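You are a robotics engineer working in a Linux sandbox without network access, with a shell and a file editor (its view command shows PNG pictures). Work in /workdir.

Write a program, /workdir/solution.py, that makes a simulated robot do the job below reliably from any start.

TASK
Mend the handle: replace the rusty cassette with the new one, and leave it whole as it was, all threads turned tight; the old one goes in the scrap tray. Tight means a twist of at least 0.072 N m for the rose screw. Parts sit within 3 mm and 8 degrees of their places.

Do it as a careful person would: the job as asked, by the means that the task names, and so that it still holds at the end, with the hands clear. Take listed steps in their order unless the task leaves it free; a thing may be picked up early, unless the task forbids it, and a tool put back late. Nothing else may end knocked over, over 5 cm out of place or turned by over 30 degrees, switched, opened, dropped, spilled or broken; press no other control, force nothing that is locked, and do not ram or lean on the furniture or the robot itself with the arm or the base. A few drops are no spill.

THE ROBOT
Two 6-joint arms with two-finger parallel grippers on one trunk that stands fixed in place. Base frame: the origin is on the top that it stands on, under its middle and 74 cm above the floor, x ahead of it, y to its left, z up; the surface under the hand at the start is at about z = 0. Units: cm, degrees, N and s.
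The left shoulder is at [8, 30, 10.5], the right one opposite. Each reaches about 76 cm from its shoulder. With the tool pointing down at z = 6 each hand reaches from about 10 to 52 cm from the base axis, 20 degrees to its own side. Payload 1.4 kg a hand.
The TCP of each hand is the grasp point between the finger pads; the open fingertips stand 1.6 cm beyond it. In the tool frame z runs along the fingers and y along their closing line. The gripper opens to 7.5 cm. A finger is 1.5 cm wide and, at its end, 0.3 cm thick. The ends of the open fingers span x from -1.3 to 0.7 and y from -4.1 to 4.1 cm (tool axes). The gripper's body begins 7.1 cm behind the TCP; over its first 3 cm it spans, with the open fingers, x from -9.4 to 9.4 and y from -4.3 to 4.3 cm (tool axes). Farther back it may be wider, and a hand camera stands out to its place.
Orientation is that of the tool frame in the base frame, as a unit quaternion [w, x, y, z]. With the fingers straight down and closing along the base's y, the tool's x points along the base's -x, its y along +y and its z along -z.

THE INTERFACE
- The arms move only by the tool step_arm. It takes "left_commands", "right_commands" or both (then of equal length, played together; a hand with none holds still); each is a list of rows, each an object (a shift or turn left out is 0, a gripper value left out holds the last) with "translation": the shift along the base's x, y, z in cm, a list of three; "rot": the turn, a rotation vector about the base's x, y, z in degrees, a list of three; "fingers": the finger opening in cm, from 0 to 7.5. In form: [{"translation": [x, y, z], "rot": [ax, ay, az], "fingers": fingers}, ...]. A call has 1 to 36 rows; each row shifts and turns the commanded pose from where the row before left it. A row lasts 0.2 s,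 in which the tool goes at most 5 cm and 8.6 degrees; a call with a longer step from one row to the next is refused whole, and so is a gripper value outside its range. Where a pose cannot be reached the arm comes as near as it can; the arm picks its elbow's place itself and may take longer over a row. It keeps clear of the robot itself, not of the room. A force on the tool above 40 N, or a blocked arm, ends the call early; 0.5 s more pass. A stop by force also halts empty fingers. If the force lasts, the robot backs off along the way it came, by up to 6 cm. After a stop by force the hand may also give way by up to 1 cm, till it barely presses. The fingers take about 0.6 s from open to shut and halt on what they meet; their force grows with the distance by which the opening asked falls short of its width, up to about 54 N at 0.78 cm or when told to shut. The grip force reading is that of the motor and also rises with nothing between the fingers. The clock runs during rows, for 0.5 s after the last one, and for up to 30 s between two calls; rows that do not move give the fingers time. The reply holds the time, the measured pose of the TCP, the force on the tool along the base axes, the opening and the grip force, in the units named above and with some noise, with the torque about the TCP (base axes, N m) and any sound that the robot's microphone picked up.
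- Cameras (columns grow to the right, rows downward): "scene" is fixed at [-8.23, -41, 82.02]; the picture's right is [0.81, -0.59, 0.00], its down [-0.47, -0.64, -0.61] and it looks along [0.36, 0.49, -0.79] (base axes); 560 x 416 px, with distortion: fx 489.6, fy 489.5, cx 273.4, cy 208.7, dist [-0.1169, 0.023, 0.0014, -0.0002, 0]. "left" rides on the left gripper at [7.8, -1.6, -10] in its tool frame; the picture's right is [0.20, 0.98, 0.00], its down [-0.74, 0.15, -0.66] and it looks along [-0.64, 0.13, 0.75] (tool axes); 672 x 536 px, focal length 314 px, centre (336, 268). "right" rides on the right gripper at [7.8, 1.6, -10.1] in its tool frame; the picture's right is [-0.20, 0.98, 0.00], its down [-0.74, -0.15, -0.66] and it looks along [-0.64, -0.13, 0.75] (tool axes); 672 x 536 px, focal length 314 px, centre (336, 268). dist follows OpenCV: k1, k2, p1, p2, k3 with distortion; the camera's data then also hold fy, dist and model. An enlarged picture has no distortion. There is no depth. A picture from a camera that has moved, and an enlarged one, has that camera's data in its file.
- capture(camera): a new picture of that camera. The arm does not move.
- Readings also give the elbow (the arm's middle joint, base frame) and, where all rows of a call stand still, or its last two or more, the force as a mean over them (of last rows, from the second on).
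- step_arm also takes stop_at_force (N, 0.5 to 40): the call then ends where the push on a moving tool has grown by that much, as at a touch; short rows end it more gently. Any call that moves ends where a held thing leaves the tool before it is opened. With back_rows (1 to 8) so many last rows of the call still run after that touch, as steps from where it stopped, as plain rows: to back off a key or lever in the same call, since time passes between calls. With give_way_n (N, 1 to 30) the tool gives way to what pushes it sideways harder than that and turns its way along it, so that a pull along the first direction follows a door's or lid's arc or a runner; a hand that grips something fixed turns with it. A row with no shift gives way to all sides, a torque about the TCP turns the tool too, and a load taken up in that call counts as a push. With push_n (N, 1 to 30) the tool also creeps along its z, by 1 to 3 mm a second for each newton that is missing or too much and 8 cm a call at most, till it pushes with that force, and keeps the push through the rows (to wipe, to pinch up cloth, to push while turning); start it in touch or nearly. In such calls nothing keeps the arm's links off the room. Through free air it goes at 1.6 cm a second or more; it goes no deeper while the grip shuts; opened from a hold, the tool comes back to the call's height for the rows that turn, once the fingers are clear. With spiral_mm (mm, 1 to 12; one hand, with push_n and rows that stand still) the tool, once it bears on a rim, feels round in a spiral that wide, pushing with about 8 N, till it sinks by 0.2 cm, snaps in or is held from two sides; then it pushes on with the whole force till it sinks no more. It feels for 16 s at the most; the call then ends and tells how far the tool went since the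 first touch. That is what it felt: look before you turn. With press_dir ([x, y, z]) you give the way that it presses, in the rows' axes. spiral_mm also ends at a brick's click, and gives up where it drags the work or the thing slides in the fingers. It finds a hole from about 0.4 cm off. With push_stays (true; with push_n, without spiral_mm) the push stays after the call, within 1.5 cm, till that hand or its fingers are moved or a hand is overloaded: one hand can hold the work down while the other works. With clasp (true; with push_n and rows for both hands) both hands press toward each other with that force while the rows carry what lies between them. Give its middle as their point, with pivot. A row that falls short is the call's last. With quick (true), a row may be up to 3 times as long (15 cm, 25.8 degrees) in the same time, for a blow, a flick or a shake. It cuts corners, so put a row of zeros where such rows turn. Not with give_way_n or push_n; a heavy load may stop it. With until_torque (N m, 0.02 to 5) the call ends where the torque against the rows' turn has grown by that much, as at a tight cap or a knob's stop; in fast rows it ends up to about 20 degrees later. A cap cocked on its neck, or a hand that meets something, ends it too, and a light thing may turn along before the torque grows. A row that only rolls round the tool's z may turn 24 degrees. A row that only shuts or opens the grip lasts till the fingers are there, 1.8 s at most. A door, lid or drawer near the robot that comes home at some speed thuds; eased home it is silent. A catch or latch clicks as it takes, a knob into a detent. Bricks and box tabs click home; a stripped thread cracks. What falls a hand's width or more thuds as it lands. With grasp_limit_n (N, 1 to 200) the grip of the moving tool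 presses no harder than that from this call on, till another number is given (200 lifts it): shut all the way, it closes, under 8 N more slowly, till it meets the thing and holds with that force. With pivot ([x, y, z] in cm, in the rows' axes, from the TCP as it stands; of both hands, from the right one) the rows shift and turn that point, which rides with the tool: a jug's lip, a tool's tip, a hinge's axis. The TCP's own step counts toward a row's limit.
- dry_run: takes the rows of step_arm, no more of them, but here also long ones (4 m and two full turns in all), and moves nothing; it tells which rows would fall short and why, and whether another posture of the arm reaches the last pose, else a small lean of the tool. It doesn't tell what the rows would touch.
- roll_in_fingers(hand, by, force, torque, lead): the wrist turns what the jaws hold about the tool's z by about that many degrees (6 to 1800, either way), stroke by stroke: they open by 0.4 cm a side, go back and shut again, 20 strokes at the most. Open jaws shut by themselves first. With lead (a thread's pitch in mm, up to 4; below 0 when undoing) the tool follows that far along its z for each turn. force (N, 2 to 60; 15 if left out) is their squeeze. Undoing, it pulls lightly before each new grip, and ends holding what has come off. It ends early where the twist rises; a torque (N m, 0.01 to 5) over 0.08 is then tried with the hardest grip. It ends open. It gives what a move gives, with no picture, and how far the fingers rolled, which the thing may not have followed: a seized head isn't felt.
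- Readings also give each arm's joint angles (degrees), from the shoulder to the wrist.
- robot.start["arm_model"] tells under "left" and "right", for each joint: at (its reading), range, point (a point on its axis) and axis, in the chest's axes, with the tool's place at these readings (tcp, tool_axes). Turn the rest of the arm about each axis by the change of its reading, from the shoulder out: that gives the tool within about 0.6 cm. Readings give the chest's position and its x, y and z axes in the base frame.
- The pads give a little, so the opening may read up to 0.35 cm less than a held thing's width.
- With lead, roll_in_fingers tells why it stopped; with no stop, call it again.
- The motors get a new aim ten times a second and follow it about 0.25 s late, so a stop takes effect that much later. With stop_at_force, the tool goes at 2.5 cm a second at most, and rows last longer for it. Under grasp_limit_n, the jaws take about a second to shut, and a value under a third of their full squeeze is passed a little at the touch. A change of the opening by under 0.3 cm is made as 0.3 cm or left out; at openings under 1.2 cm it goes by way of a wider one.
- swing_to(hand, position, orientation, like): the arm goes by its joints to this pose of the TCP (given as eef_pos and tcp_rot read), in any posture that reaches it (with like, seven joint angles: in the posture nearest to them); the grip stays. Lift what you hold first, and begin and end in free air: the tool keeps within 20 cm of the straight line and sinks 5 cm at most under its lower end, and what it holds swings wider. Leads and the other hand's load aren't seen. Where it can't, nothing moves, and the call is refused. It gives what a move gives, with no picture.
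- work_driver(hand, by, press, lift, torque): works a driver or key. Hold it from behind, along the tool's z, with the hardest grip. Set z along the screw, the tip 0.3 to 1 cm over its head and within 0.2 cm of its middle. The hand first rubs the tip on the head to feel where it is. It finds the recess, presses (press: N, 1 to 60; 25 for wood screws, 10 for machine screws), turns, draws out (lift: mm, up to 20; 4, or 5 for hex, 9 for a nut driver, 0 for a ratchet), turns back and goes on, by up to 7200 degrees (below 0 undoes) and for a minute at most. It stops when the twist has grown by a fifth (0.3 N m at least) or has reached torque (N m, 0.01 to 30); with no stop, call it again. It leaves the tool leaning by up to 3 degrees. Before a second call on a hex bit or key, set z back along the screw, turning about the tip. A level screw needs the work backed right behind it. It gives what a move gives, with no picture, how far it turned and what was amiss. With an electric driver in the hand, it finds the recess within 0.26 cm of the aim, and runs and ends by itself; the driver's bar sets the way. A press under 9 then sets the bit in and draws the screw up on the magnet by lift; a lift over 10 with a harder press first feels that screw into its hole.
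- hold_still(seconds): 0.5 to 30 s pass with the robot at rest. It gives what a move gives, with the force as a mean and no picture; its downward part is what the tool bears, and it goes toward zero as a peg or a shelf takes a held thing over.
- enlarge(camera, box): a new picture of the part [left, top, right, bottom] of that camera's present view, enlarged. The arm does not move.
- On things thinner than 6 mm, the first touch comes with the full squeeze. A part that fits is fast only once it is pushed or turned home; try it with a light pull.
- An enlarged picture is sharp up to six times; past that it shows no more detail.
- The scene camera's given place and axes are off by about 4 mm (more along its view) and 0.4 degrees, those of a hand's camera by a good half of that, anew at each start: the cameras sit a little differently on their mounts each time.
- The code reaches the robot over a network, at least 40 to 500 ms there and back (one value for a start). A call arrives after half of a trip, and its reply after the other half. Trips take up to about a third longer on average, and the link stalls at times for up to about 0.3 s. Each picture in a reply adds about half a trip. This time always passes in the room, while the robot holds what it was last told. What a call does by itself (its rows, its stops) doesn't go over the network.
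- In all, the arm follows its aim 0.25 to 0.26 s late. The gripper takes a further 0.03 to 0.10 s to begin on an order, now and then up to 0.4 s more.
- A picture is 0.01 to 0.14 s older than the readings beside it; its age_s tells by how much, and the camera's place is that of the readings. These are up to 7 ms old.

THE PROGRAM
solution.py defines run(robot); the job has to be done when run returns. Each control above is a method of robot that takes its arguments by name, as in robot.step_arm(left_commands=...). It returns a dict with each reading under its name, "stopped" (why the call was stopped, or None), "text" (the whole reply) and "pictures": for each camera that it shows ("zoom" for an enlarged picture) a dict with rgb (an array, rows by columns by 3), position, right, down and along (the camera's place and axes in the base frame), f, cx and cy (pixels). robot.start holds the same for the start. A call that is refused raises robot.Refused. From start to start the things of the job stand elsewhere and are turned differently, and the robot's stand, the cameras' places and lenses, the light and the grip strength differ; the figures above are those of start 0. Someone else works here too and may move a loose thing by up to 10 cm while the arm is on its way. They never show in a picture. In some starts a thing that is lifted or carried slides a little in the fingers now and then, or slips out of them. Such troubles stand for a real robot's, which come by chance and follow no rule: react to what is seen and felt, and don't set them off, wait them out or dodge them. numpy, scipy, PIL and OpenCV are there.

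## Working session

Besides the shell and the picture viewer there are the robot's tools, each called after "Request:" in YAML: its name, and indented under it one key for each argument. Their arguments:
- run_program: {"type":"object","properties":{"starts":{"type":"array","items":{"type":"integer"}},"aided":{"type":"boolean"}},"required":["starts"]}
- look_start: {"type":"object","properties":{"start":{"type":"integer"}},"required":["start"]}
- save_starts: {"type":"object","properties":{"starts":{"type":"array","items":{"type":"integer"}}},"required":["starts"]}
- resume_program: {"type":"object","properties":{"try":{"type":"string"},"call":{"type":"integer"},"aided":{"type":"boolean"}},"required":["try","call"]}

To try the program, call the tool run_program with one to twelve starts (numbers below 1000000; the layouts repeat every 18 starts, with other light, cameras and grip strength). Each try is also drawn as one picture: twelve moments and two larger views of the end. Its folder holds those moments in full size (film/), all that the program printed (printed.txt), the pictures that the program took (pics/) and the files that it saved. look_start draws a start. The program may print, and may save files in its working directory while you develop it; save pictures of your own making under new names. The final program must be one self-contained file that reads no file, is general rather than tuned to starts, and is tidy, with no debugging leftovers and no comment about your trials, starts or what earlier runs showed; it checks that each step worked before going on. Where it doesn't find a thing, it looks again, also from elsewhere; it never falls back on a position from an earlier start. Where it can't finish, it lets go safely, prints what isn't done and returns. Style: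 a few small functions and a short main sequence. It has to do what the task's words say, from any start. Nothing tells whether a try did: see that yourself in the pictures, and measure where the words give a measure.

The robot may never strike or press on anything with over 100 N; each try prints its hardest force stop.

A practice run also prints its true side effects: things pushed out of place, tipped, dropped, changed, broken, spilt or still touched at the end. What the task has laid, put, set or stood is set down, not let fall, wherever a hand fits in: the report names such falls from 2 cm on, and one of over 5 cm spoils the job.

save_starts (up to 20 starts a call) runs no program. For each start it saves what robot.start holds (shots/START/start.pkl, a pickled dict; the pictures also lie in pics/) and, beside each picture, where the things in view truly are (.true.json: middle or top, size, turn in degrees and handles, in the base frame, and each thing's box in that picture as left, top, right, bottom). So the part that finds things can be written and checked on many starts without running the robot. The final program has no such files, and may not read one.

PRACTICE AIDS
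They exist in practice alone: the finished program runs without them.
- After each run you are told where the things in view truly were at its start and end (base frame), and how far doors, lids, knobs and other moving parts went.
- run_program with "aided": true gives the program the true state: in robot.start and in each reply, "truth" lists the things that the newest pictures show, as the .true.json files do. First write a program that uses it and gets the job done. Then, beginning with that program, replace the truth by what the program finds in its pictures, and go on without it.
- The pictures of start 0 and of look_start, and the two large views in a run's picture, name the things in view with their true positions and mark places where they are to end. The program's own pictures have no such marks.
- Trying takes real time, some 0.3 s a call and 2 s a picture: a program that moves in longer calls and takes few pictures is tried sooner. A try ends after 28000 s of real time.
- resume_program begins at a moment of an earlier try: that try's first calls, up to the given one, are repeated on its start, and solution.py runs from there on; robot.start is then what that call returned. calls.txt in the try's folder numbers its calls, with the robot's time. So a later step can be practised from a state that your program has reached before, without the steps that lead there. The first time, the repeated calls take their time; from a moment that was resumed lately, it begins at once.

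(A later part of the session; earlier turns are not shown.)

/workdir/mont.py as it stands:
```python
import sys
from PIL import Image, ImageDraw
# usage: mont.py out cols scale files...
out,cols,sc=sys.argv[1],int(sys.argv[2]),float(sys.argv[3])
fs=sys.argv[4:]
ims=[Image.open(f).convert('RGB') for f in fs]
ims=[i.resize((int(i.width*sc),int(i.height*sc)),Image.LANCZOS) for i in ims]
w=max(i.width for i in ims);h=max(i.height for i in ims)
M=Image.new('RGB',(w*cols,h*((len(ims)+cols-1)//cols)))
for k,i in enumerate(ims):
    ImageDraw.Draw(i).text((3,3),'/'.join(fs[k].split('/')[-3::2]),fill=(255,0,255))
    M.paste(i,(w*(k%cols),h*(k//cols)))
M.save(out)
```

View /workdir/tmp/a.png

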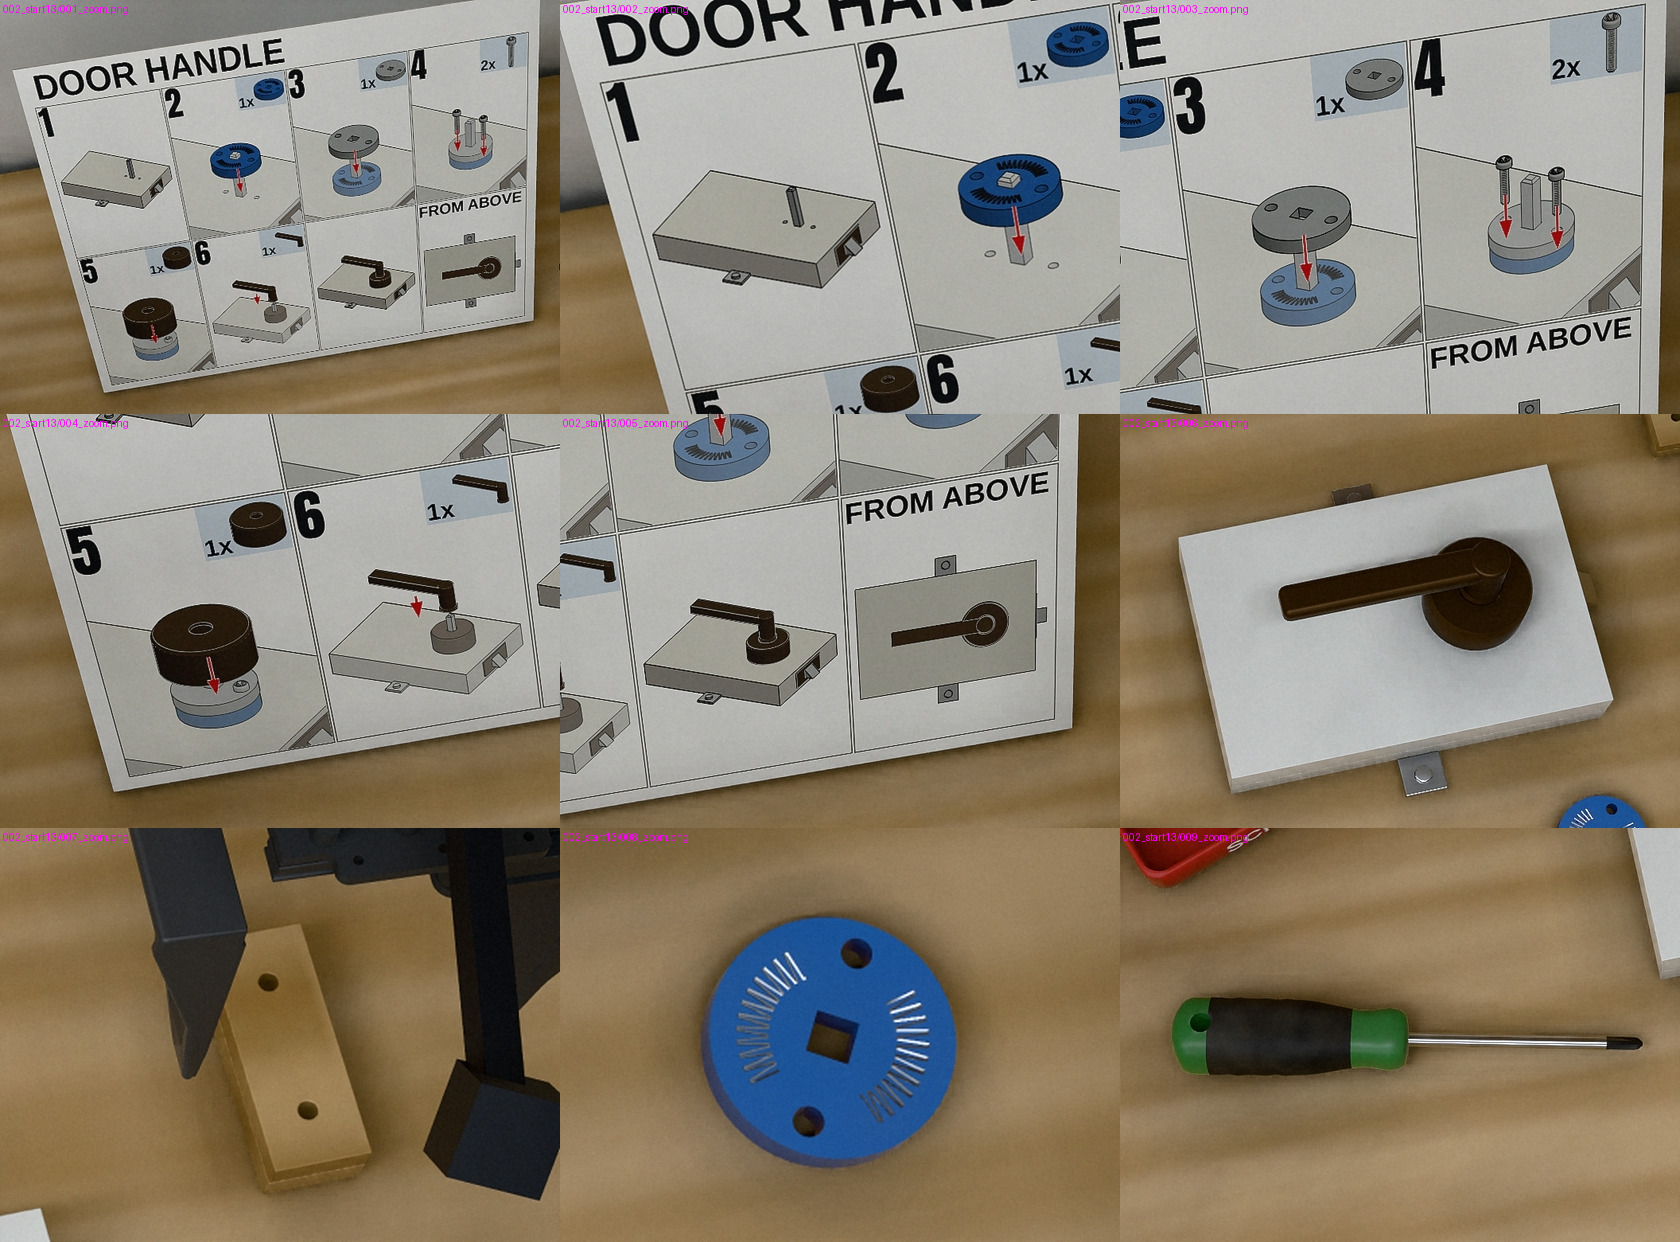

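```bash
cd /workdir
cat > kin.py <<'E'
import numpy as np, pickle
from scipy.spatial.transform import Rotation as Rot
from scipy.optimize import least_squares
S=pickle.load(open('/workdir/shots/0/start.pkl','rb'))
def fk(m,q):
    R=np.eye(3);t=np.zeros(3)
    for a,p,q0,qi in zip(m['axis'],m['point'],m['at'],q):
        r=Rot.from_rotvec(np.array(a)*np.radians(qi-q0)).as_matrix();p=np.array(p)
        t=t+R@(p-r@p);R=R@r
    return t+R@np.array(m['tcp'])+[0,0,10.5],R@np.array(m['tool_axes']).T
def ik(m,p,R):
    lo,hi=np.array(m['range']).T; hi=hi+1e-6;lo=lo-1e-6
    def f(q):
        a,b=fk(m,q);return np.r_[a-p,Rot.from_matrix(b@R.T).as_rotvec()*30]
    s=least_squares(f,np.clip(m['at'],lo,hi),bounds=(lo,hi));return s.x,np.linalg.norm(s.fun)
if __name__=='__main__':
    m=S['arm_model']['right']
    for tilt in (0,5,15,30):
      print('tilt',tilt)
      for r in (8,10,12,15,20,25,30,35,38,40,42,44,46,50,55):
        R=Rot.from_euler('y',-tilt,degrees=True).as_matrix()@np.diag([-1,1,-1.])
        z=[z for z in np.arange(0,30,1.) if ik(m,np.array([6+r,-30,z]),R)[1]<0.02]
        print(r,(z[0],z[-1]) if z else None,end='; ')
      print()
E
python3 kin.py | sed 's/np.float64//g'
cat > solution.py <<'E'
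import numpy as np, time
def run(robot):
    def st(rows,**k):
        t=time.time()
        r=robot.step_arm(right_commands=rows,**k)
        print(rows[0],len(rows),r['time_s'],r['right_eef_pos'],r['right_tcp_rot'],r['right_force'],r['right_grip_width'],list(r.get('pictures',{})),round(time.time()-t,2))
        return r
    r=st([{}]*3); print(r['text']); print(list(r))
    st([{'translation':[-1,0,0.5]}]*6)
    st([{}]*3)
    for i in range(6): st([{'translation':[0,0.1,0]},{}])
    for i in range(8): st([{'translation':[0,-0.1,0]},{}])
    for i in range(6): st([{'translation':[0.1,0,0]},{}])
    for i in range(8): st([{'translation':[-0.1,0,0]},{}])
    for i in range(6): st([{'translation':[0,0,-0.1]},{}])
    for i in range(8): st([{'translation':[0,0,0.1]},{}])
    st([{'translation':[-0.3,2,0]}]*6)
    r=robot.capture(camera='right'); print(r['text']); print(list(r))
    st([{'fingers':0}])
    robot.capture(camera='right')
    robot.enlarge(camera='right',box=[250,150,420,290])
    robot.capture(camera='scene')
E
```

```text
Still running in the background as job /tmp/bash_jobs.1000/e35e93fff40c (pid 1118).
```

Request:
run_program:
  starts: [13]
  aided: true

```text
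start 13: the program ran to its end; ended at 2 s after 9 calls; force stops 0; side effects: none; picture: runs/003_start13/film.png
truly, at the start (base frame, cm): new cassette middle [19.1, -21.5, 0.5], turned -31.0 degrees; rose cover middle [33.0, -17.5, 4.8], turned -90.0 degrees; door lever middle [33.0, -12.6, 8.1], turned -90.0 degrees; handle scrap top [41.1, 14.9, 0.4], turned -70.0 degrees; scrap tray middle [41.1, 14.9, 1.1], turned -70.0 degrees; cross screwdriver middle [25.4, 8.9, 1.5], turned -102.0 degrees; door handle leaflet middle [64.3, -5.1, 13.3], turned -91.0 degrees
truly, at the end (base frame, cm): new cassette middle [19.1, -21.5, 0.5], turned -31.0 degrees; rose cover middle [33.0, -17.5, 4.8], turned -90.0 degrees; door lever middle [33.0, -12.6, 8.1], turned -90.0 degrees; handle scrap top [41.1, 14.9, 0.4], turned -70.0 degrees; scrap tray middle [41.1, 14.9, 1.1], turned -70.0 degrees; cross screwdriver middle [25.4, 8.9, 1.5], turned -102.0 degrees; door handle leaflet middle [64.3, -5.1, 13.3], turned -91.0 degrees
5.29 times; it has an f, cx and cy of its own
{'position': array([  2.46,   3.54, 100.66]), 'right': array([-0.2091, -0.9779,  0.    ]), 'down': array([-0.9381,  0.2006, -0.2823]), 'along': array([ 0.2761, -0.059 , -0.9593]), 'f': 2338.7, 'cx': 525.1, 'cy': 26.5, 'age_s': 0.039} (414, 560, 3)
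['Refused', 'start']
```

```bash
cd /workdir; cat /tmp/bash_jobs.1000/e35e93fff40c/stdout; kill -- -$(cat /tmp/bash_jobs.1000/e35e93fff40c/pid) 2>/dev/null; sleep 1
cat > solution.py <<'E'
import numpy as np, time
def run(robot):
    def st(rows,**k):
        t=time.time()
        r=robot.step_arm(right_commands=rows,**k)
        print(list(rows[0].values()),len(rows),r['time_s'],r['right_eef_pos'],r['right_tcp_rot'],r['right_force'],r['right_grip_width'],list(r.get('pictures',{})),round(time.time()-t,2))
        return r
    r=st([{}]*3); print(r['text']); print(list(r))
    st([{'translation':[-1,0,0.3]}]*6)
    st([{}]*3)
    for i in range(5): st([{'translation':[0,0.15,0]},{}])
    for i in range(7): st([{'translation':[0,-0.15,0]},{}])
    for i in range(7): st([{'translation':[0.15,0,0]},{}])
    for i in range(7): st([{'translation':[0,0,-0.2]},{}])
    for i in range(7): st([{'translation':[0,0,0.2]},{}])
    st([{'translation':[-0.3,2,0]}]*6)
    r=robot.capture(camera='right'); print(r['text']); print(list(r))
    st([{'fingers':0}])
    robot.capture(camera='right')
    robot.enlarge(camera='right',box=[250,150,420,290])
    robot.capture(camera='scene')
E
```

```text
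tilt 0
8 ((0.0), (13.0)); 10 ((0.0), (14.0)); 12 ((0.0), (15.0)); 15 ((0.0), (16.0)); 20 ((0.0), (17.0)); 25 ((0.0), (17.0)); 30 ((0.0), (16.0)); 35 ((0.0), (14.0)); 38 ((0.0), (11.0)); 40 ((0.0), (9.0)); 42 ((0.0), (6.0)); 44 ((0.0), (3.0)); 46 None; 50 None; 55 None; 
tilt 5
8 ((0.0), (14.0)); 10 ((0.0), (15.0)); 12 ((0.0), (16.0)); 15 ((0.0), (18.0)); 20 ((0.0), (19.0)); 25 ((0.0), (19.0)); 30 ((0.0), (18.0)); 35 ((0.0), (16.0)); 38 ((0.0), (14.0)); 40 ((0.0), (12.0)); 42 ((0.0), (10.0)); 44 ((0.0), (7.0)); 46 ((0.0), (3.0)); 50 None; 55 None; 
tilt 15
8 ((0.0), (16.0)); 10 ((0.0), (18.0)); 12 ((0.0), (19.0)); 15 ((0.0), (21.0)); 20 ((0.0), (22.0)); 25 ((0.0), (23.0)); 30 ((0.0), (23.0)); 35 ((0.0), (21.0)); 38 ((0.0), (20.0)); 40 ((0.0), (18.0)); 42 ((0.0), (16.0)); 44 ((0.0), (14.0)); 46 ((0.0), (12.0)); 50 ((0.0), (4.0)); 55 None; 
tilt 30
8 ((0.0), (20.0)); 10 ((0.0), (22.0)); 12 ((0.0), (24.0)); 15 ((0.0), (26.0)); 20 ((0.0), (28.0)); 25 ((0.0), (29.0)); 30 ((0.0), (29.0)); 35 ((0.0), (29.0)); 38 ((0.0), (27.0)); 40 ((0.0), (26.0)); 42 ((0.0), (25.0)); 44 ((0.0), (23.0)); 46 ((0.0), (21.0)); 50 ((0.0), (17.0)); 55 ((0.0), (8.0)); 
```

Request:
run_program:
  starts: [13]
  aided: true

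```text
start 13: the program ran to its end; ended at 43 s after 42 calls; force stops 0; side effects: none; picture: runs/004_start13/film.png
truly, at the start (base frame, cm): new cassette middle [19.1, -21.5, 0.5], turned -31.0 degrees; rose cover middle [33.0, -17.5, 4.8], turned -90.0 degrees; door lever middle [33.0, -12.6, 8.1], turned -90.0 degrees; handle scrap top [41.1, 14.9, 0.4], turned -70.0 degrees; scrap tray middle [41.1, 14.9, 1.1], turned -70.0 degrees; cross screwdriver middle [25.4, 8.9, 1.5], turned -102.0 degrees; door handle leaflet middle [64.3, -5.1, 13.3], turned -91.0 degrees
truly, at the end (base frame, cm): new cassette middle [19.1, -21.5, 0.5], turned -31.0 degrees; rose cover middle [33.0, -17.5, 4.8], turned -90.0 degrees; door lever middle [33.0, -12.6, 8.1], turned -90.0 degrees; handle scrap top [41.1, 14.9, 0.4], turned -70.0 degrees; scrap tray middle [41.1, 14.9, 1.1], turned -70.0 degrees; cross screwdriver middle [25.4, 8.9, 1.5], turned -102.0 degrees; door handle leaflet middle [64.3, -5.1, 13.3], turned -91.0 degrees
 0.77
[[0, -0.15, 0]] 2 17.0 [33.87, -30.08, 14.86] [0.002, 0.002, 1.0, 0.002] [-0.1, 0.3, 0.8] 7.49 [] 1.32
[[0.15, 0, 0]] 2 18.0 [33.93, -30.08, 14.86] [0.002, 0.002, 1.0, 0.002] [-0.6, -0.3, -0.9] 7.49 [] 0.84
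[[0.15, 0, 0]] 2 19.1 [34.18, -30.08, 14.85] [0.003, 0.003, 1.0, 0.002] [-0.6, 0.1, 0.0] 7.49 [] 0.77
[[0.15, 0, 0]] 2 20.1 [34.29, -30.08, 14.88] [0.003, 0.002, 1.0, 0.002] [-1.0, 0.1, 0.3] 7.49 [] 0.89
[[0.15, 0, 0]] 2 21.1 [34.43, -30.07, 14.88] [0.003, 0.002, 1.0, 0.002] [-1.4, -0.1, -0.2] 7.49 [] 0.85
[[0.15, 0, 0]] 2 22.2 [34.68, -30.09, 14.87] [0.003, 0.002, 1.0, 0.002] [-1.1, 0.3, 0.2] 7.49 [] 1.03
[[0.15, 0, 0]] 2 23.2 [34.83, -30.11, 14.87] [0.003, 0.002, 1.0, 0.002] [-1.5, -0.9, -1.0] 7.49 [] 0.78
[[0.15, 0, 0]] 2 24.2 [34.93, -30.08, 14.85] [0.003, 0.002, 1.0, 0.002] [-0.3, 0.5, -1.1] 7.49 [] 0.73
[[0, 0, -0.2]] 2 25.3 [34.93, -30.09, 14.75] [0.003, 0.002, 1.0, 0.002] [-0.1, -1.0, 1.2] 7.49 [] 0.85
[[0, 0, -0.2]] 2 26.3 [34.94, -30.17, 14.53] [0.002, 0.002, 1.0, 0.002] [0.1, 0.0, 0.8] 7.49 [] 0.72
[[0, 0, -0.2]] 2 27.3 [34.88, -30.14, 14.31] [0.001, 0.002, 1.0, 0.002] [-0.3, 0.8, 0.6] 7.49 [] 1.1
[[0, 0, -0.2]] 2 28.4 [34.86, -30.11, 14.08] [0.001, 0.001, 1.0, 0.002] [0.6, -0.6, 0.8] 7.49 [] 1.04
[[0, 0, -0.2]] 2 29.4 [34.81, -30.14, 13.88] [0.0, 0.001, 1.0, 0.002] [1.5, -0.1, 0.0] 7.49 [] 0.77
[[0, 0, -0.2]] 2 30.4 [34.86, -30.06, 13.7] [0.001, 0.001, 1.0, 0.002] [1.1, -0.2, 0.7] 7.49 [] 0.77
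[[0, 0, -0.2]] 2 31.5 [34.93, -30.1, 13.54] [0.002, 0.001, 1.0, 0.002] [0.3, -0.4, -0.8] 7.49 [] 0.74
[[0, 0, 0.2]] 2 32.5 [35.01, -30.12, 13.65] [0.003, 0.001, 1.0, 0.002] [-0.7, -0.8, 0.8] 7.49 [] 0.89
[[0, 0, 0.2]] 2 33.5 [34.97, -30.11, 13.86] [0.003, 0.001, 1.0, 0.002] [-1.0, -0.4, -0.4] 7.49 [] 0.83
[[0, 0, 0.2]] 2 34.5 [34.96, -30.1, 14.0] [0.003, 0.001, 1.0, 0.002] [-0.1, -0.6, -0.8] 7.49 [] 0.8
[[0, 0, 0.2]] 2 35.6 [34.92, -30.1, 14.19] [0.002, 0.001, 1.0, 0.002] [-1.2, -0.4, -1.4] 7.49 [] 0.71
[[0, 0, 0.2]] 2 36.6 [34.96, -30.09, 14.38] [0.003, 0.001, 1.0, 0.002] [-1.3, 0.5, -0.4] 7.49 [] 0.79
[[0, 0, 0.2]] 2 37.7 [34.96, -30.1, 14.61] [0.003, 0.001, 1.0, 0.002] [-0.1, 1.1, 0.5] 7.49 [] 0.95
[[0, 0, 0.2]] 2 38.7 [34.95, -30.07, 14.8] [0.003, 0.001, 1.0, 0.002] [-0.8, -0.2, 0.0] 7.49 [] 0.67
[[-0.3, 2, 0]] 6 40.5 [33.0, -18.03, 14.93] [0.002, -0.001, 1.0, 0.003] [-0.1, 0.0, -0.6] 7.49 [] 1.42
taken
['stopped', 'text', 'taken', 'truth', 'pictures']
[0] 1 42.0 [32.98, -18.01, 14.91] [0.002, -0.001, 1.0, 0.002] [0.6, -0.3, 0.6] 0.0 [] 1.17
```

```bash
cd /workdir; head -42 runs/004_start13/printed.txt | cut -c1-400; ls runs/004_start13/pics/*.png; python3 mont.py tmp/a.png 2 1 $(ls runs/004_start13/pics/*.png | tail -4)
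```

```text
[] 3 1.2 [39.92, -29.78, 13.09] [0.003, 0.001, 1.0, 0.002] [0.3, -0.7, 0.4] 7.49 [] 1.02
time_s: 1.2
left_eef_pos: [39.9, 29.78, 12.39]
left_tcp_rot: [0.003, -0.002, 1.0, -0.002]
left_force: [0.9, -0.3, -1.1]
left_mean force: [-0.17, 0.13, 0.03]
left_moment: [0.0, 0.02, 0.01]
left_grip_width: 7.49
left_finger_force: 0.1
left_joint angles: [0.2, 24.7, 0.0, 74.6, 80.4, 89.8, 0.4]
left_elbow: [19.01, 29.9, 34.5]
right_eef_pos: [39.92, -29.78, 13.09]
right_tcp_rot: [0.003, 0.001, 1.0, 0.002]
right_force: [0.3, -0.7, 0.4]
right_mean force: [0.1, 0.36, -0.09]
right_moment: [0.0, 0.01, 0.02]
right_grip_width: 7.49
right_finger_force: 0.1
right_joint angles: [0.2, 24.9, 0.0, 72.7, 82.1, 89.8, 0.3]
right_elbow: [19.09, -29.99, 34.4]
right joints allow a turn about the tool's z of: [120.0, -120.0]
chest position: [-0.01, -0.01, 10.52]
chest axes: [[1.0, 0.0, 0.0], [0.0, 1.0, 0.0], [0.0, 0.0, 1.0]]
['stopped', 'text', 'time_s', 'left_eef_pos', 'left_tcp_rot', 'left_force', 'left_mean force', 'left_moment', 'left_grip_width', 'left_finger_force', 'left_joint angles', 'left_elbow', 'right_eef_pos', 'right_tcp_rot', 'right_force', 'right_mean force', 'right_moment', 'right_grip_width', 'right_finger_force', 'right_joint angles', 'right_elbow', "right joints allow a turn about the tool's z of", 
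[[-1, 0, 0.3]] 6 3.0 [33.83, -29.8, 14.87] [0.001, 0.001, 1.0, 0.002] [2.6, -0.2, -0.1] 7.49 [] 1.52
[] 3 4.3 [33.82, -29.8, 14.86] [0.001, 0.001, 1.0, 0.002] [0.7, -1.4, 0.0] 7.49 [] 1.05
[[0, 0.15, 0]] 2 5.3 [33.82, -29.65, 14.81] [0.0, 0.0, 1.0, 0.002] [1.5, 0.7, 0.7] 7.49 [] 0.88
[[0, 0.15, 0]] 2 6.3 [33.81, -29.48, 14.86] [0.001, 0.0, 1.0, 0.002] [0.0, 0.0, -1.3] 7.49 [] 1.27
[[0, 0.15, 0]] 2 7.4 [33.86, -29.29, 14.9] [0.002, -0.001, 1.0, 0.002] [0.1, 0.5, 0.2] 7.49 [] 0.84
[[0, 0.15, 0]] 2 8.6 [33.87, -29.16, 14.89] [0.002, -0.001, 1.0, 0.002] [1.0, -0.1, 0.4] 7.49 [] 0.91
[[0, 0.15, 0]] 2 9.6 [33.86, -29.0, 14.88] [0.002, -0.001, 1.0, 0.002] [0.0, -0.4, 0.7] 7.49 [] 0.83
[[0, -0.15, 0]] 2 10.7 [33.91, -29.13, 14.9] [0.002, 0.001, 1.0, 0.002] [-0.2, 0.0, 0.1] 7.49 [] 0.83
[[0, -0.15, 0]] 2 11.7 [33.9, -29.31, 14.9] [0.002, 0.002, 1.0, 0.002] [-0.8, 0.2, 0.0] 7.49 [] 1.1
[[0, -0.15, 0]] 2 12.8 [33.94, -29.49, 14.88] [0.002, 0.002, 1.0, 0.002] [-1.3, -0.7, -0.8] 7.49 [] 0.85
[[0, -0.15, 0]] 2 13.9 [33.89, -29.65, 14.8] [0.001, 0.002, 1.0, 0.002] [0.3, 0.1, 0.5] 7.49 [] 0.85
[[0, -0.15, 0]] 2 14.9 [33.84, -29.75, 14.8] [0.0, 0.002, 1.0, 0.002] [-0.3, 1.2, 0.2] 7.49 [] 0.86
[[0, -0.15, 0]] 2 15.9 [33.91, -29.9, 14.83] [0.002, 0.002, 1.0, 0.002] [-0.8, -0.4, 0.2] 7.49 [] 0.77
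[[0, -0.15, 0]] 2 17.0 [33.87, -30.08, 14.86] [0.002, 0.002, 1.0, 0.002] [-0.1, 0.3, 0.8] 7.49 [] 1.32
[[0.15, 0, 0]] 2 18.0 [33.93, -30.08, 14.86] [0.002, 0.002, 1.0, 0.002] [-0.6, -0.3, -0.9] 7.49 [] 0.84
[[0.15, 0, 0]] 2 19.1 [34.18, -30.08, 14.85] [0.003, 0.003, 1.0, 0.002] [-0.6, 0.1, 0.0] 7.49 [] 0.77
[[0.15, 0, 0]] 2 20.1 [34.29, -30.08, 14.88] [0.003, 0.002, 1.0, 0.002] [-1.0, 0.1, 0.3] 7.49 [] 0.89
[[0.15, 0, 0]] 2 21.1 [34.43, -30.07, 14.88] [0.003, 0.002, 1.0, 0.002] [-1.4, -0.1, -0.2] 7.49 [] 0.85
runs/004_start13/pics/000_left.png
runs/004_start13/pics/000_right.png
runs/004_start13/pics/000_scene.png
runs/004_start13/pics/045_right.png
runs/004_start13/pics/048_right.png
runs/004_start13/pics/049_zoom.png
runs/004_start13/pics/050_scene.png
```

View /workdir/tmp/a.png

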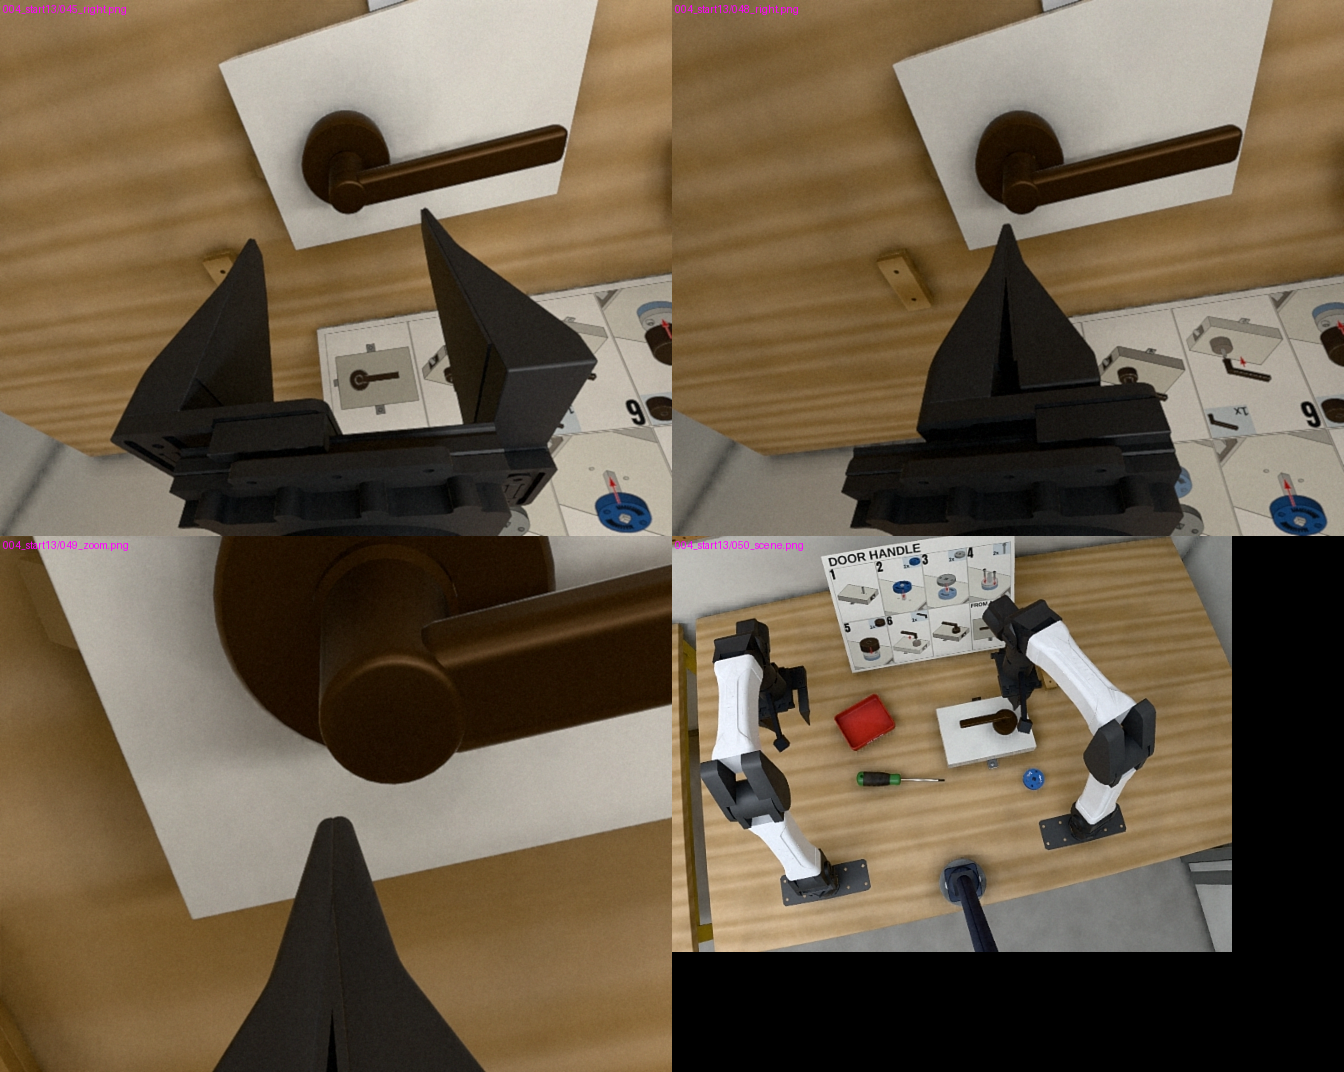

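```bash
cd /workdir
cat > dv.py <<'E'
import json,numpy as np,cv2
from PIL import Image
from scipy.spatial.transform import Rotation as Rot
np.set_printoptions(precision=2,suppress=True,linewidth=160)
def load(p):
    p=p.replace('.png','').replace('.json','')
    d=json.load(open(p+'.json'))
    for k in ('position','right','down','along','dist'):
        if k in d: d[k]=np.array(d[k],float)
    d['rgb']=np.array(Image.open(p+'.png').convert('RGB'));return d
def RC(p): return np.array([p['right'],p['down'],p['along']]).T
def hit(p,uv,z):
    d=RC(p)@[(uv[0]-p['cx'])/p['f'],(uv[1]-p['cy'])/p['f'],1]
    return p['position']+d*(z-p['position'][2])/d[2]
E
python3 -c "
from dv import *
p=load('runs/002_start13/pics/006_zoom')
for uv in [(58,123),(427,50),(493,286),(111,364)]: print(hit(p,uv,3.5))
print('lever top',hit(p,(371,146),10.1),hit(p,(160,188),10.0), 'cover',hit(p,(302,174),6.1),hit(p,(412,174),6.1))
p=load('runs/002_start13/pics/008_zoom')
print([hit(p,uv,1.0) for uv in [(296,125),(248,293),(259,181),(299,193),(288,236),(246,225),(148,212),(397,212)]])
p=load('runs/002_start13/pics/007_zoom')
print([hit(p,uv,1.5) for uv in [(268,154),(307,282),(301,96),(371,324),(274,342)]])
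p=load('runs/004_start13/pics/045_right')
print({k:v for k,v in p.items() if k!='rgb'})
for uv in [(219,65),(296,249),(557,194)]: print(hit(p,uv,3.5))
print(hit(p,(348,196),10.1))
p=load('runs/004_start13/pics/049_zoom');print({k:v for k,v in p.items() if k!='rgb'},p['rgb'].shape)
"
```

```text
[39.46 -2.12  3.5 ]
[ 39.42 -22.86   3.5 ]
[ 25.6  -22.81   3.5 ]
[25.67 -2.1   3.5 ]
lever top [ 32.43 -16.95  10.1 ] [32.5  -6.05 10.  ] cover [ 32.99 -13.92   6.1 ] [ 31.78 -19.57   6.1 ]
[array([ 20.37, -21.8 ,   1.  ]), array([ 17.32, -19.98,   1.  ]), array([ 19.44, -20.79,   1.  ]), array([ 19.04, -21.49,   1.  ]), array([ 18.25, -21.05,   1.  ]), array([ 18.64, -20.3 ,   1.  ]), array([ 19.29, -18.49,   1.  ]), array([ 18.27, -23.27,   1.  ])]
[array([ 45.39, -31.26,   1.5 ]), array([ 41.46, -31.25,   1.5 ]), array([ 46.91, -32.64,   1.5 ]), array([ 39.89, -32.62,   1.5 ]), array([ 39.93, -29.89,   1.5 ])]
{'position': array([ 25.1 , -16.54,  24.92]), 'right': array([0.2 , 0.98, 0.01]), 'down': array([ 0.73, -0.16,  0.66]), 'along': array([ 0.65, -0.13, -0.75]), 'f': 314.2, 'cx': 336.0, 'cy': 268.0, 'age_s': 0.028}
[ 26.89 -23.61   3.5 ]
[ 40.74 -23.09   3.5 ]
[39.79 -2.28  3.5 ]
[ 33.11 -17.42  10.1 ]
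{'position': array([ 25.12, -16.53,  24.89]), 'right': array([0.2 , 0.98, 0.  ]), 'down': array([ 0.74, -0.15,  0.66]), 'along': array([ 0.65, -0.13, -0.75]), 'f': 1202.9, 'cx': 339.8, 'cy': 451.8, 'age_s': 0.043} (536, 672, 3)
```

```bash
cd /workdir
cat > lib.py <<'E'
import numpy as np, cv2, pickle
from scipy.spatial.transform import Rotation as Rot
np.set_printoptions(precision=2,suppress=True,linewidth=160)
def rot(v): return cv2.Rodrigues(np.radians(np.asarray(v,float)))[0]
def rotvec(R): return np.degrees(cv2.Rodrigues(R)[0].ravel())
def down(yaw=0,lean=0,azim=None):
    azim=yaw if azim is None else azim
    return rot(rot([0,0,azim])@[0,-lean,0])@rot([0,0,yaw])@np.diag([-1.,1,-1])
class Hand:
    def __init__(s,robot,side):
        s.robot,s.side=robot,side
        s.base=np.array([6,30. if side=='left' else -30])
        s.take(robot.start); s.sync()
    def take(s,r):
        s.r=r; s.p=np.array(r[s.side+'_eef_pos']); w,x,y,z=r[s.side+'_tcp_rot']; s.R=Rot.from_quat([x,y,z,w]).as_matrix()
        s.q=np.array(r[s.side+'_joint angles']); s.w=r[s.side+'_grip_width']; s.F=np.array(r[s.side+'_force'])
        return r
    def sync(s): s.cp,s.cR=s.p.copy(),s.R.copy()
    def step(s,rows,**k):
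        return s.take(s.robot.step_arm(**{s.side+'_commands':rows},**k))
    def move(s,p,R=None,v=2.5,fingers=None,**k):
        R=s.cR if R is None else R; p=np.array(p,float)
        d=p-s.cp; a=rotvec(R@s.cR.T)
        n=int(max(1,np.ceil(np.linalg.norm(d)/v),np.ceil(np.linalg.norm(a)/8)))
        row={'translation':(d/n).tolist(),'rot':(a/n).tolist()}
        if fingers is not None: row['fingers']=fingers
        rows=[row]*n+[{}]
        for i in range(0,len(rows),36):
            r=s.step(rows[i:i+36],**k)
            if r['stopped']: break
        s.cp,s.cR=p,R
        if r['stopped']: print('STOP',r['stopped']); s.sync()
        return r
    def grip(s,w,**k): return s.step([{'fingers':w},{}],**k)
    def show(s,t=''):
        print(t,'t',s.r['time_s'],'p',s.p,'err',s.p-s.cp,rotvec(s.R@s.cR.T),'F',s.F,'M',s.r[s.side+'_moment'],'w',s.w,'gf',s.r[s.side+'_finger_force'],extra(s.r))
    def pic(s,box=None):
        r=s.robot.capture(camera=s.side) if box is None else s.robot.enlarge(camera=s.side,box=box)
        s.truth={t['name']:t for t in r.get('truth',[])}
        return list(r['pictures'].values())[0]
def extra(r):
    return {k:v for k,v in r.items() if not k.startswith(('left','right','chest','time_s','text','truth','pictures','arm_model')) and v is not None}
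def truth(robot,cam='scene',box=None):
    r=robot.capture(camera=cam) if box is None else robot.enlarge(camera=cam,box=box)
    return {t['name']:t for t in r.get('truth',[])}
E
cat > mk.sh <<'E'
cat lib.py $1 > solution.py
E
cat > exp1.py <<'E'
def run(robot):
    T={t['name']:t for t in robot.start['truth']}
    c=np.array(T['rose cover']['centre']); rng=np.random.default_rng(1); out=[]
    for side in ('right','left'):
        h=Hand(robot,side); h.step([{}]*2); h.show('after idle'); h.sync()
        home=h.p.copy()
        d=c[:2]-h.base; az=np.degrees(np.arctan2(d[1],d[0])); r0=np.linalg.norm(d)
        h.move([34,h.base[1],16],down(0,5))
        for i in range(18):
            r=min(r0,38)+rng.uniform(-7,1); a=az+rng.uniform(-8,14)
            lean=rng.uniform(0,10)+max(0,r-30)*1.6
            yaw=a+rng.uniform(-100,100)
            h.move([*(h.base+r*np.array([np.cos(np.radians(a)),np.sin(np.radians(a))])),rng.uniform(14,16)],down(yaw,lean,a))
            h.step([{}])
            p=h.pic(); out.append(dict(side=side,q=h.q,p=h.p,R=h.R,pic=p,c=c))
        h.move([34,h.base[1],16],down(0,5))
    pickle.dump((out,robot.start['arm_model']),open('cal.pkl','wb'))
E
sh mk.sh exp1.py
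```

```text
(no output)
```

Request:
run_program:
  starts: [1,7,0,14]
  aided: true

```text
start 1: the program ran to its end; ended at 148 s after 114 calls; force stops 0; side effects: none; picture: runs/005_start1/film.png
truly, at the start (base frame, cm): new cassette middle [22.5, -20.5, 0.5], turned 69.0 degrees; rose cover middle [28.0, -2.5, 4.8], turned -90.0 degrees; door lever middle [28.0, 2.4, 8.1], turned -90.0 degrees; handle scrap top [38.5, 27.8, 0.4], turned -76.0 degrees; scrap tray middle [38.5, 27.8, 1.1], turned -76.0 degrees; cross screwdriver middle [19.6, 22.6, 1.5], turned -113.0 degrees; door handle leaflet middle [57.5, -4.6, 13.3], turned -97.0 degrees
truly, at the end (base frame, cm): new cassette middle [22.5, -20.5, 0.5], turned 69.0 degrees; rose cover middle [28.0, -2.5, 4.8], turned -90.0 degrees; door lever middle [28.0, 2.4, 8.1], turned -90.0 degrees; handle scrap top [38.5, 27.8, 0.4], turned -76.0 degrees; scrap tray middle [38.5, 27.8, 1.1], turned -76.0 degrees; cross screwdriver middle [19.6, 22.6, 1.5], turned -113.0 degrees; door handle leaflet middle [57.5, -4.6, 13.3], turned -97.0 degrees
after idle t 1.0 p [ 39.81 -29.77  13.09] err [-0.01  0.    0.  ] [0. 0. 0.] F [-0.1  1.3  1. ] M [-0.02, -0.02, -0.01] w 7.5 gf 0.1 {}
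after idle t 76.4 p [39.84 29.75 13.28] err [ 0.   -0.01  0.01] [0. 0. 0.] F [ 0.8 -0.2  0. ] M [-0.01, -0.02, 0.01] w 7.5 gf 0.0 {}

start 7: the program ran to its end; ended at 164 s after 114 calls; force stops 0; side effects: none; picture: runs/005_start7/film.png
truly, at the start (base frame, cm): new cassette middle [17.6, -20.1, 0.5], turned 5.0 degrees; rose cover middle [33.0, -7.5, 4.8], turned -90.0 degrees; door lever middle [33.0, -2.6, 8.1], turned -90.0 degrees; handle scrap top [45.1, 23.2, 0.4], turned -109.0 degrees; scrap tray middle [45.1, 23.2, 1.1], turned -109.0 degrees; cross screwdriver middle [18.9, 16.7, 1.5], turned -115.0 degrees; door handle leaflet middle [64.3, -7.8, 13.3], turned -86.0 degrees
truly, at the end (base frame, cm): new cassette middle [17.6, -20.1, 0.5], turned 5.0 degrees; rose cover middle [33.0, -7.5, 4.8], turned -90.0 degrees; door lever middle [33.0, -2.6, 8.1], turned -90.0 degrees; handle scrap top [45.1, 23.2, 0.4], turned -109.0 degrees; scrap tray middle [45.1, 23.2, 1.1], turned -109.0 degrees; cross screwdriver middle [18.9, 16.7, 1.5], turned -115.0 degrees; door handle leaflet middle [64.3, -7.8, 13.3], turned -86.0 degrees
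after idle t 1.1 p [ 39.77 -29.78  13.09] err [0. 0. 0.] [0. 0. 0.] F [ 0.   0.2 -0.1] M [-0.02, -0.03, -0.01] w 7.49 gf 0.0 {}
after idle t 84.2 p [39.7  29.81 13.23] err [0. 0. 0.] [0. 0. 0.] F [ 0.8 -0.2  0.4] M [0.02, 0.01, 0.0] w 7.49 gf 0.1 {}

start 0: the program ran to its end; ended at 172 s after 114 calls; force stops 0; side effects: none; picture: runs/005_start0/film.png
truly, at the start (base frame, cm): rose cover middle [23.0, -12.5, 4.8], turned -90.0 degrees; door lever middle [23.0, -7.6, 8.1], turned -90.0 degrees; handle scrap top [33.6, 15.8, 0.4], turned -76.0 degrees; scrap tray middle [33.6, 15.8, 1.1], turned -76.0 degrees; door handle leaflet middle [54.1, 4.1, 13.3], turned -96.0 degrees; cross screwdriver middle [12.7, 7.0, 1.5], turned -109.0 degrees
truly, at the end (base frame, cm): new cassette middle [25.3, -23.7, 0.5], turned 161.0 degrees; rose cover middle [23.0, -12.5, 4.8], turned -90.0 degrees; door lever middle [23.0, -7.6, 8.1], turned -90.0 degrees; handle scrap top [33.6, 15.8, 0.4], turned -76.0 degrees; scrap tray middle [33.6, 15.8, 1.1], turned -76.0 degrees; door handle leaflet middle [54.1, 4.1, 13.3], turned -96.0 degrees; cross screwdriver middle [12.7, 7.0, 1.5], turned -109.0 degrees
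after idle t 1.1 p [ 39.89 -29.76  13.09] err [0. 0. 0.] [0. 0. 0.] F [-0.5  0.5  0.4] M [-0.06, 0.02, 0.01] w 7.5 gf 0.2 {}
after idle t 87.5 p [39.84 29.75 13.12] err [ 0.01 -0.01 -0.01] [0. 0. 0.] F [-0.5  0.2 -0.2] M [0.0, -0.02, -0.03] w 7.5 gf 0.0 {}

start 14: the program ran to its end; ended at 149 s after 114 calls; force stops 0; side effects: none; picture: runs/005_start14/film.png
truly, at the start (base frame, cm): new cassette middle [28.7, -20.9, 0.5], turned 159.0 degrees; rose cover middle [33.0, -7.5, 4.8], turned -90.0 degrees; door lever middle [33.0, -2.6, 8.1], turned -90.0 degrees; handle scrap top [45.5, 25.9, 0.4], turned -67.0 degrees; scrap tray middle [45.5, 25.9, 1.1], turned -67.0 degrees; cross screwdriver middle [31.9, 19.5, 1.5], turned -93.0 degrees; door handle leaflet middle [67.8, 1.9, 13.3], turned -96.0 degrees
truly, at the end (base frame, cm): new cassette middle [28.7, -20.9, 0.5], turned 159.0 degrees; rose cover middle [33.0, -7.5, 4.8], turned -90.0 degrees; door lever middle [33.0, -2.6, 8.1], turned -90.0 degrees; handle scrap top [45.5, 25.9, 0.4], turned -67.0 degrees; cross screwdriver middle [31.9, 19.5, 1.5], turned -93.0 degrees; scrap tray middle [45.5, 25.9, 1.1], turned -67.0 degrees; door handle leaflet middle [67.8, 1.9, 13.3], turned -96.0 degrees
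after idle t 1.0 p [ 39.9  -29.77  13.08] err [0. 0. 0.] [0. 0. 0.] F [-0.2  0.6  0.5] M [-0.03, 0.0, 0.0] w 7.5 gf 0.1 {}
after idle t 76.3 p [40.01 29.76 11.13] err [0.01 0.   0.  ] [0. 0. 0.] F [-0.5  0.4  0.6] M [-0.01, 0.0, -0.05] w 7.5 gf 0.0 {}
```

```bash
cd /workdir; ls runs/005_start7; python3 mont.py tmp/a.png 4 0.6 $(for s in 1 7 0 14; do ls runs/005_start$s/pics/*t.png | sed -n '4p;9p;24p;30p'; done)
```

```text
cal.pkl
calls.txt
film
film.png
pics
printed.txt
solution.py
```

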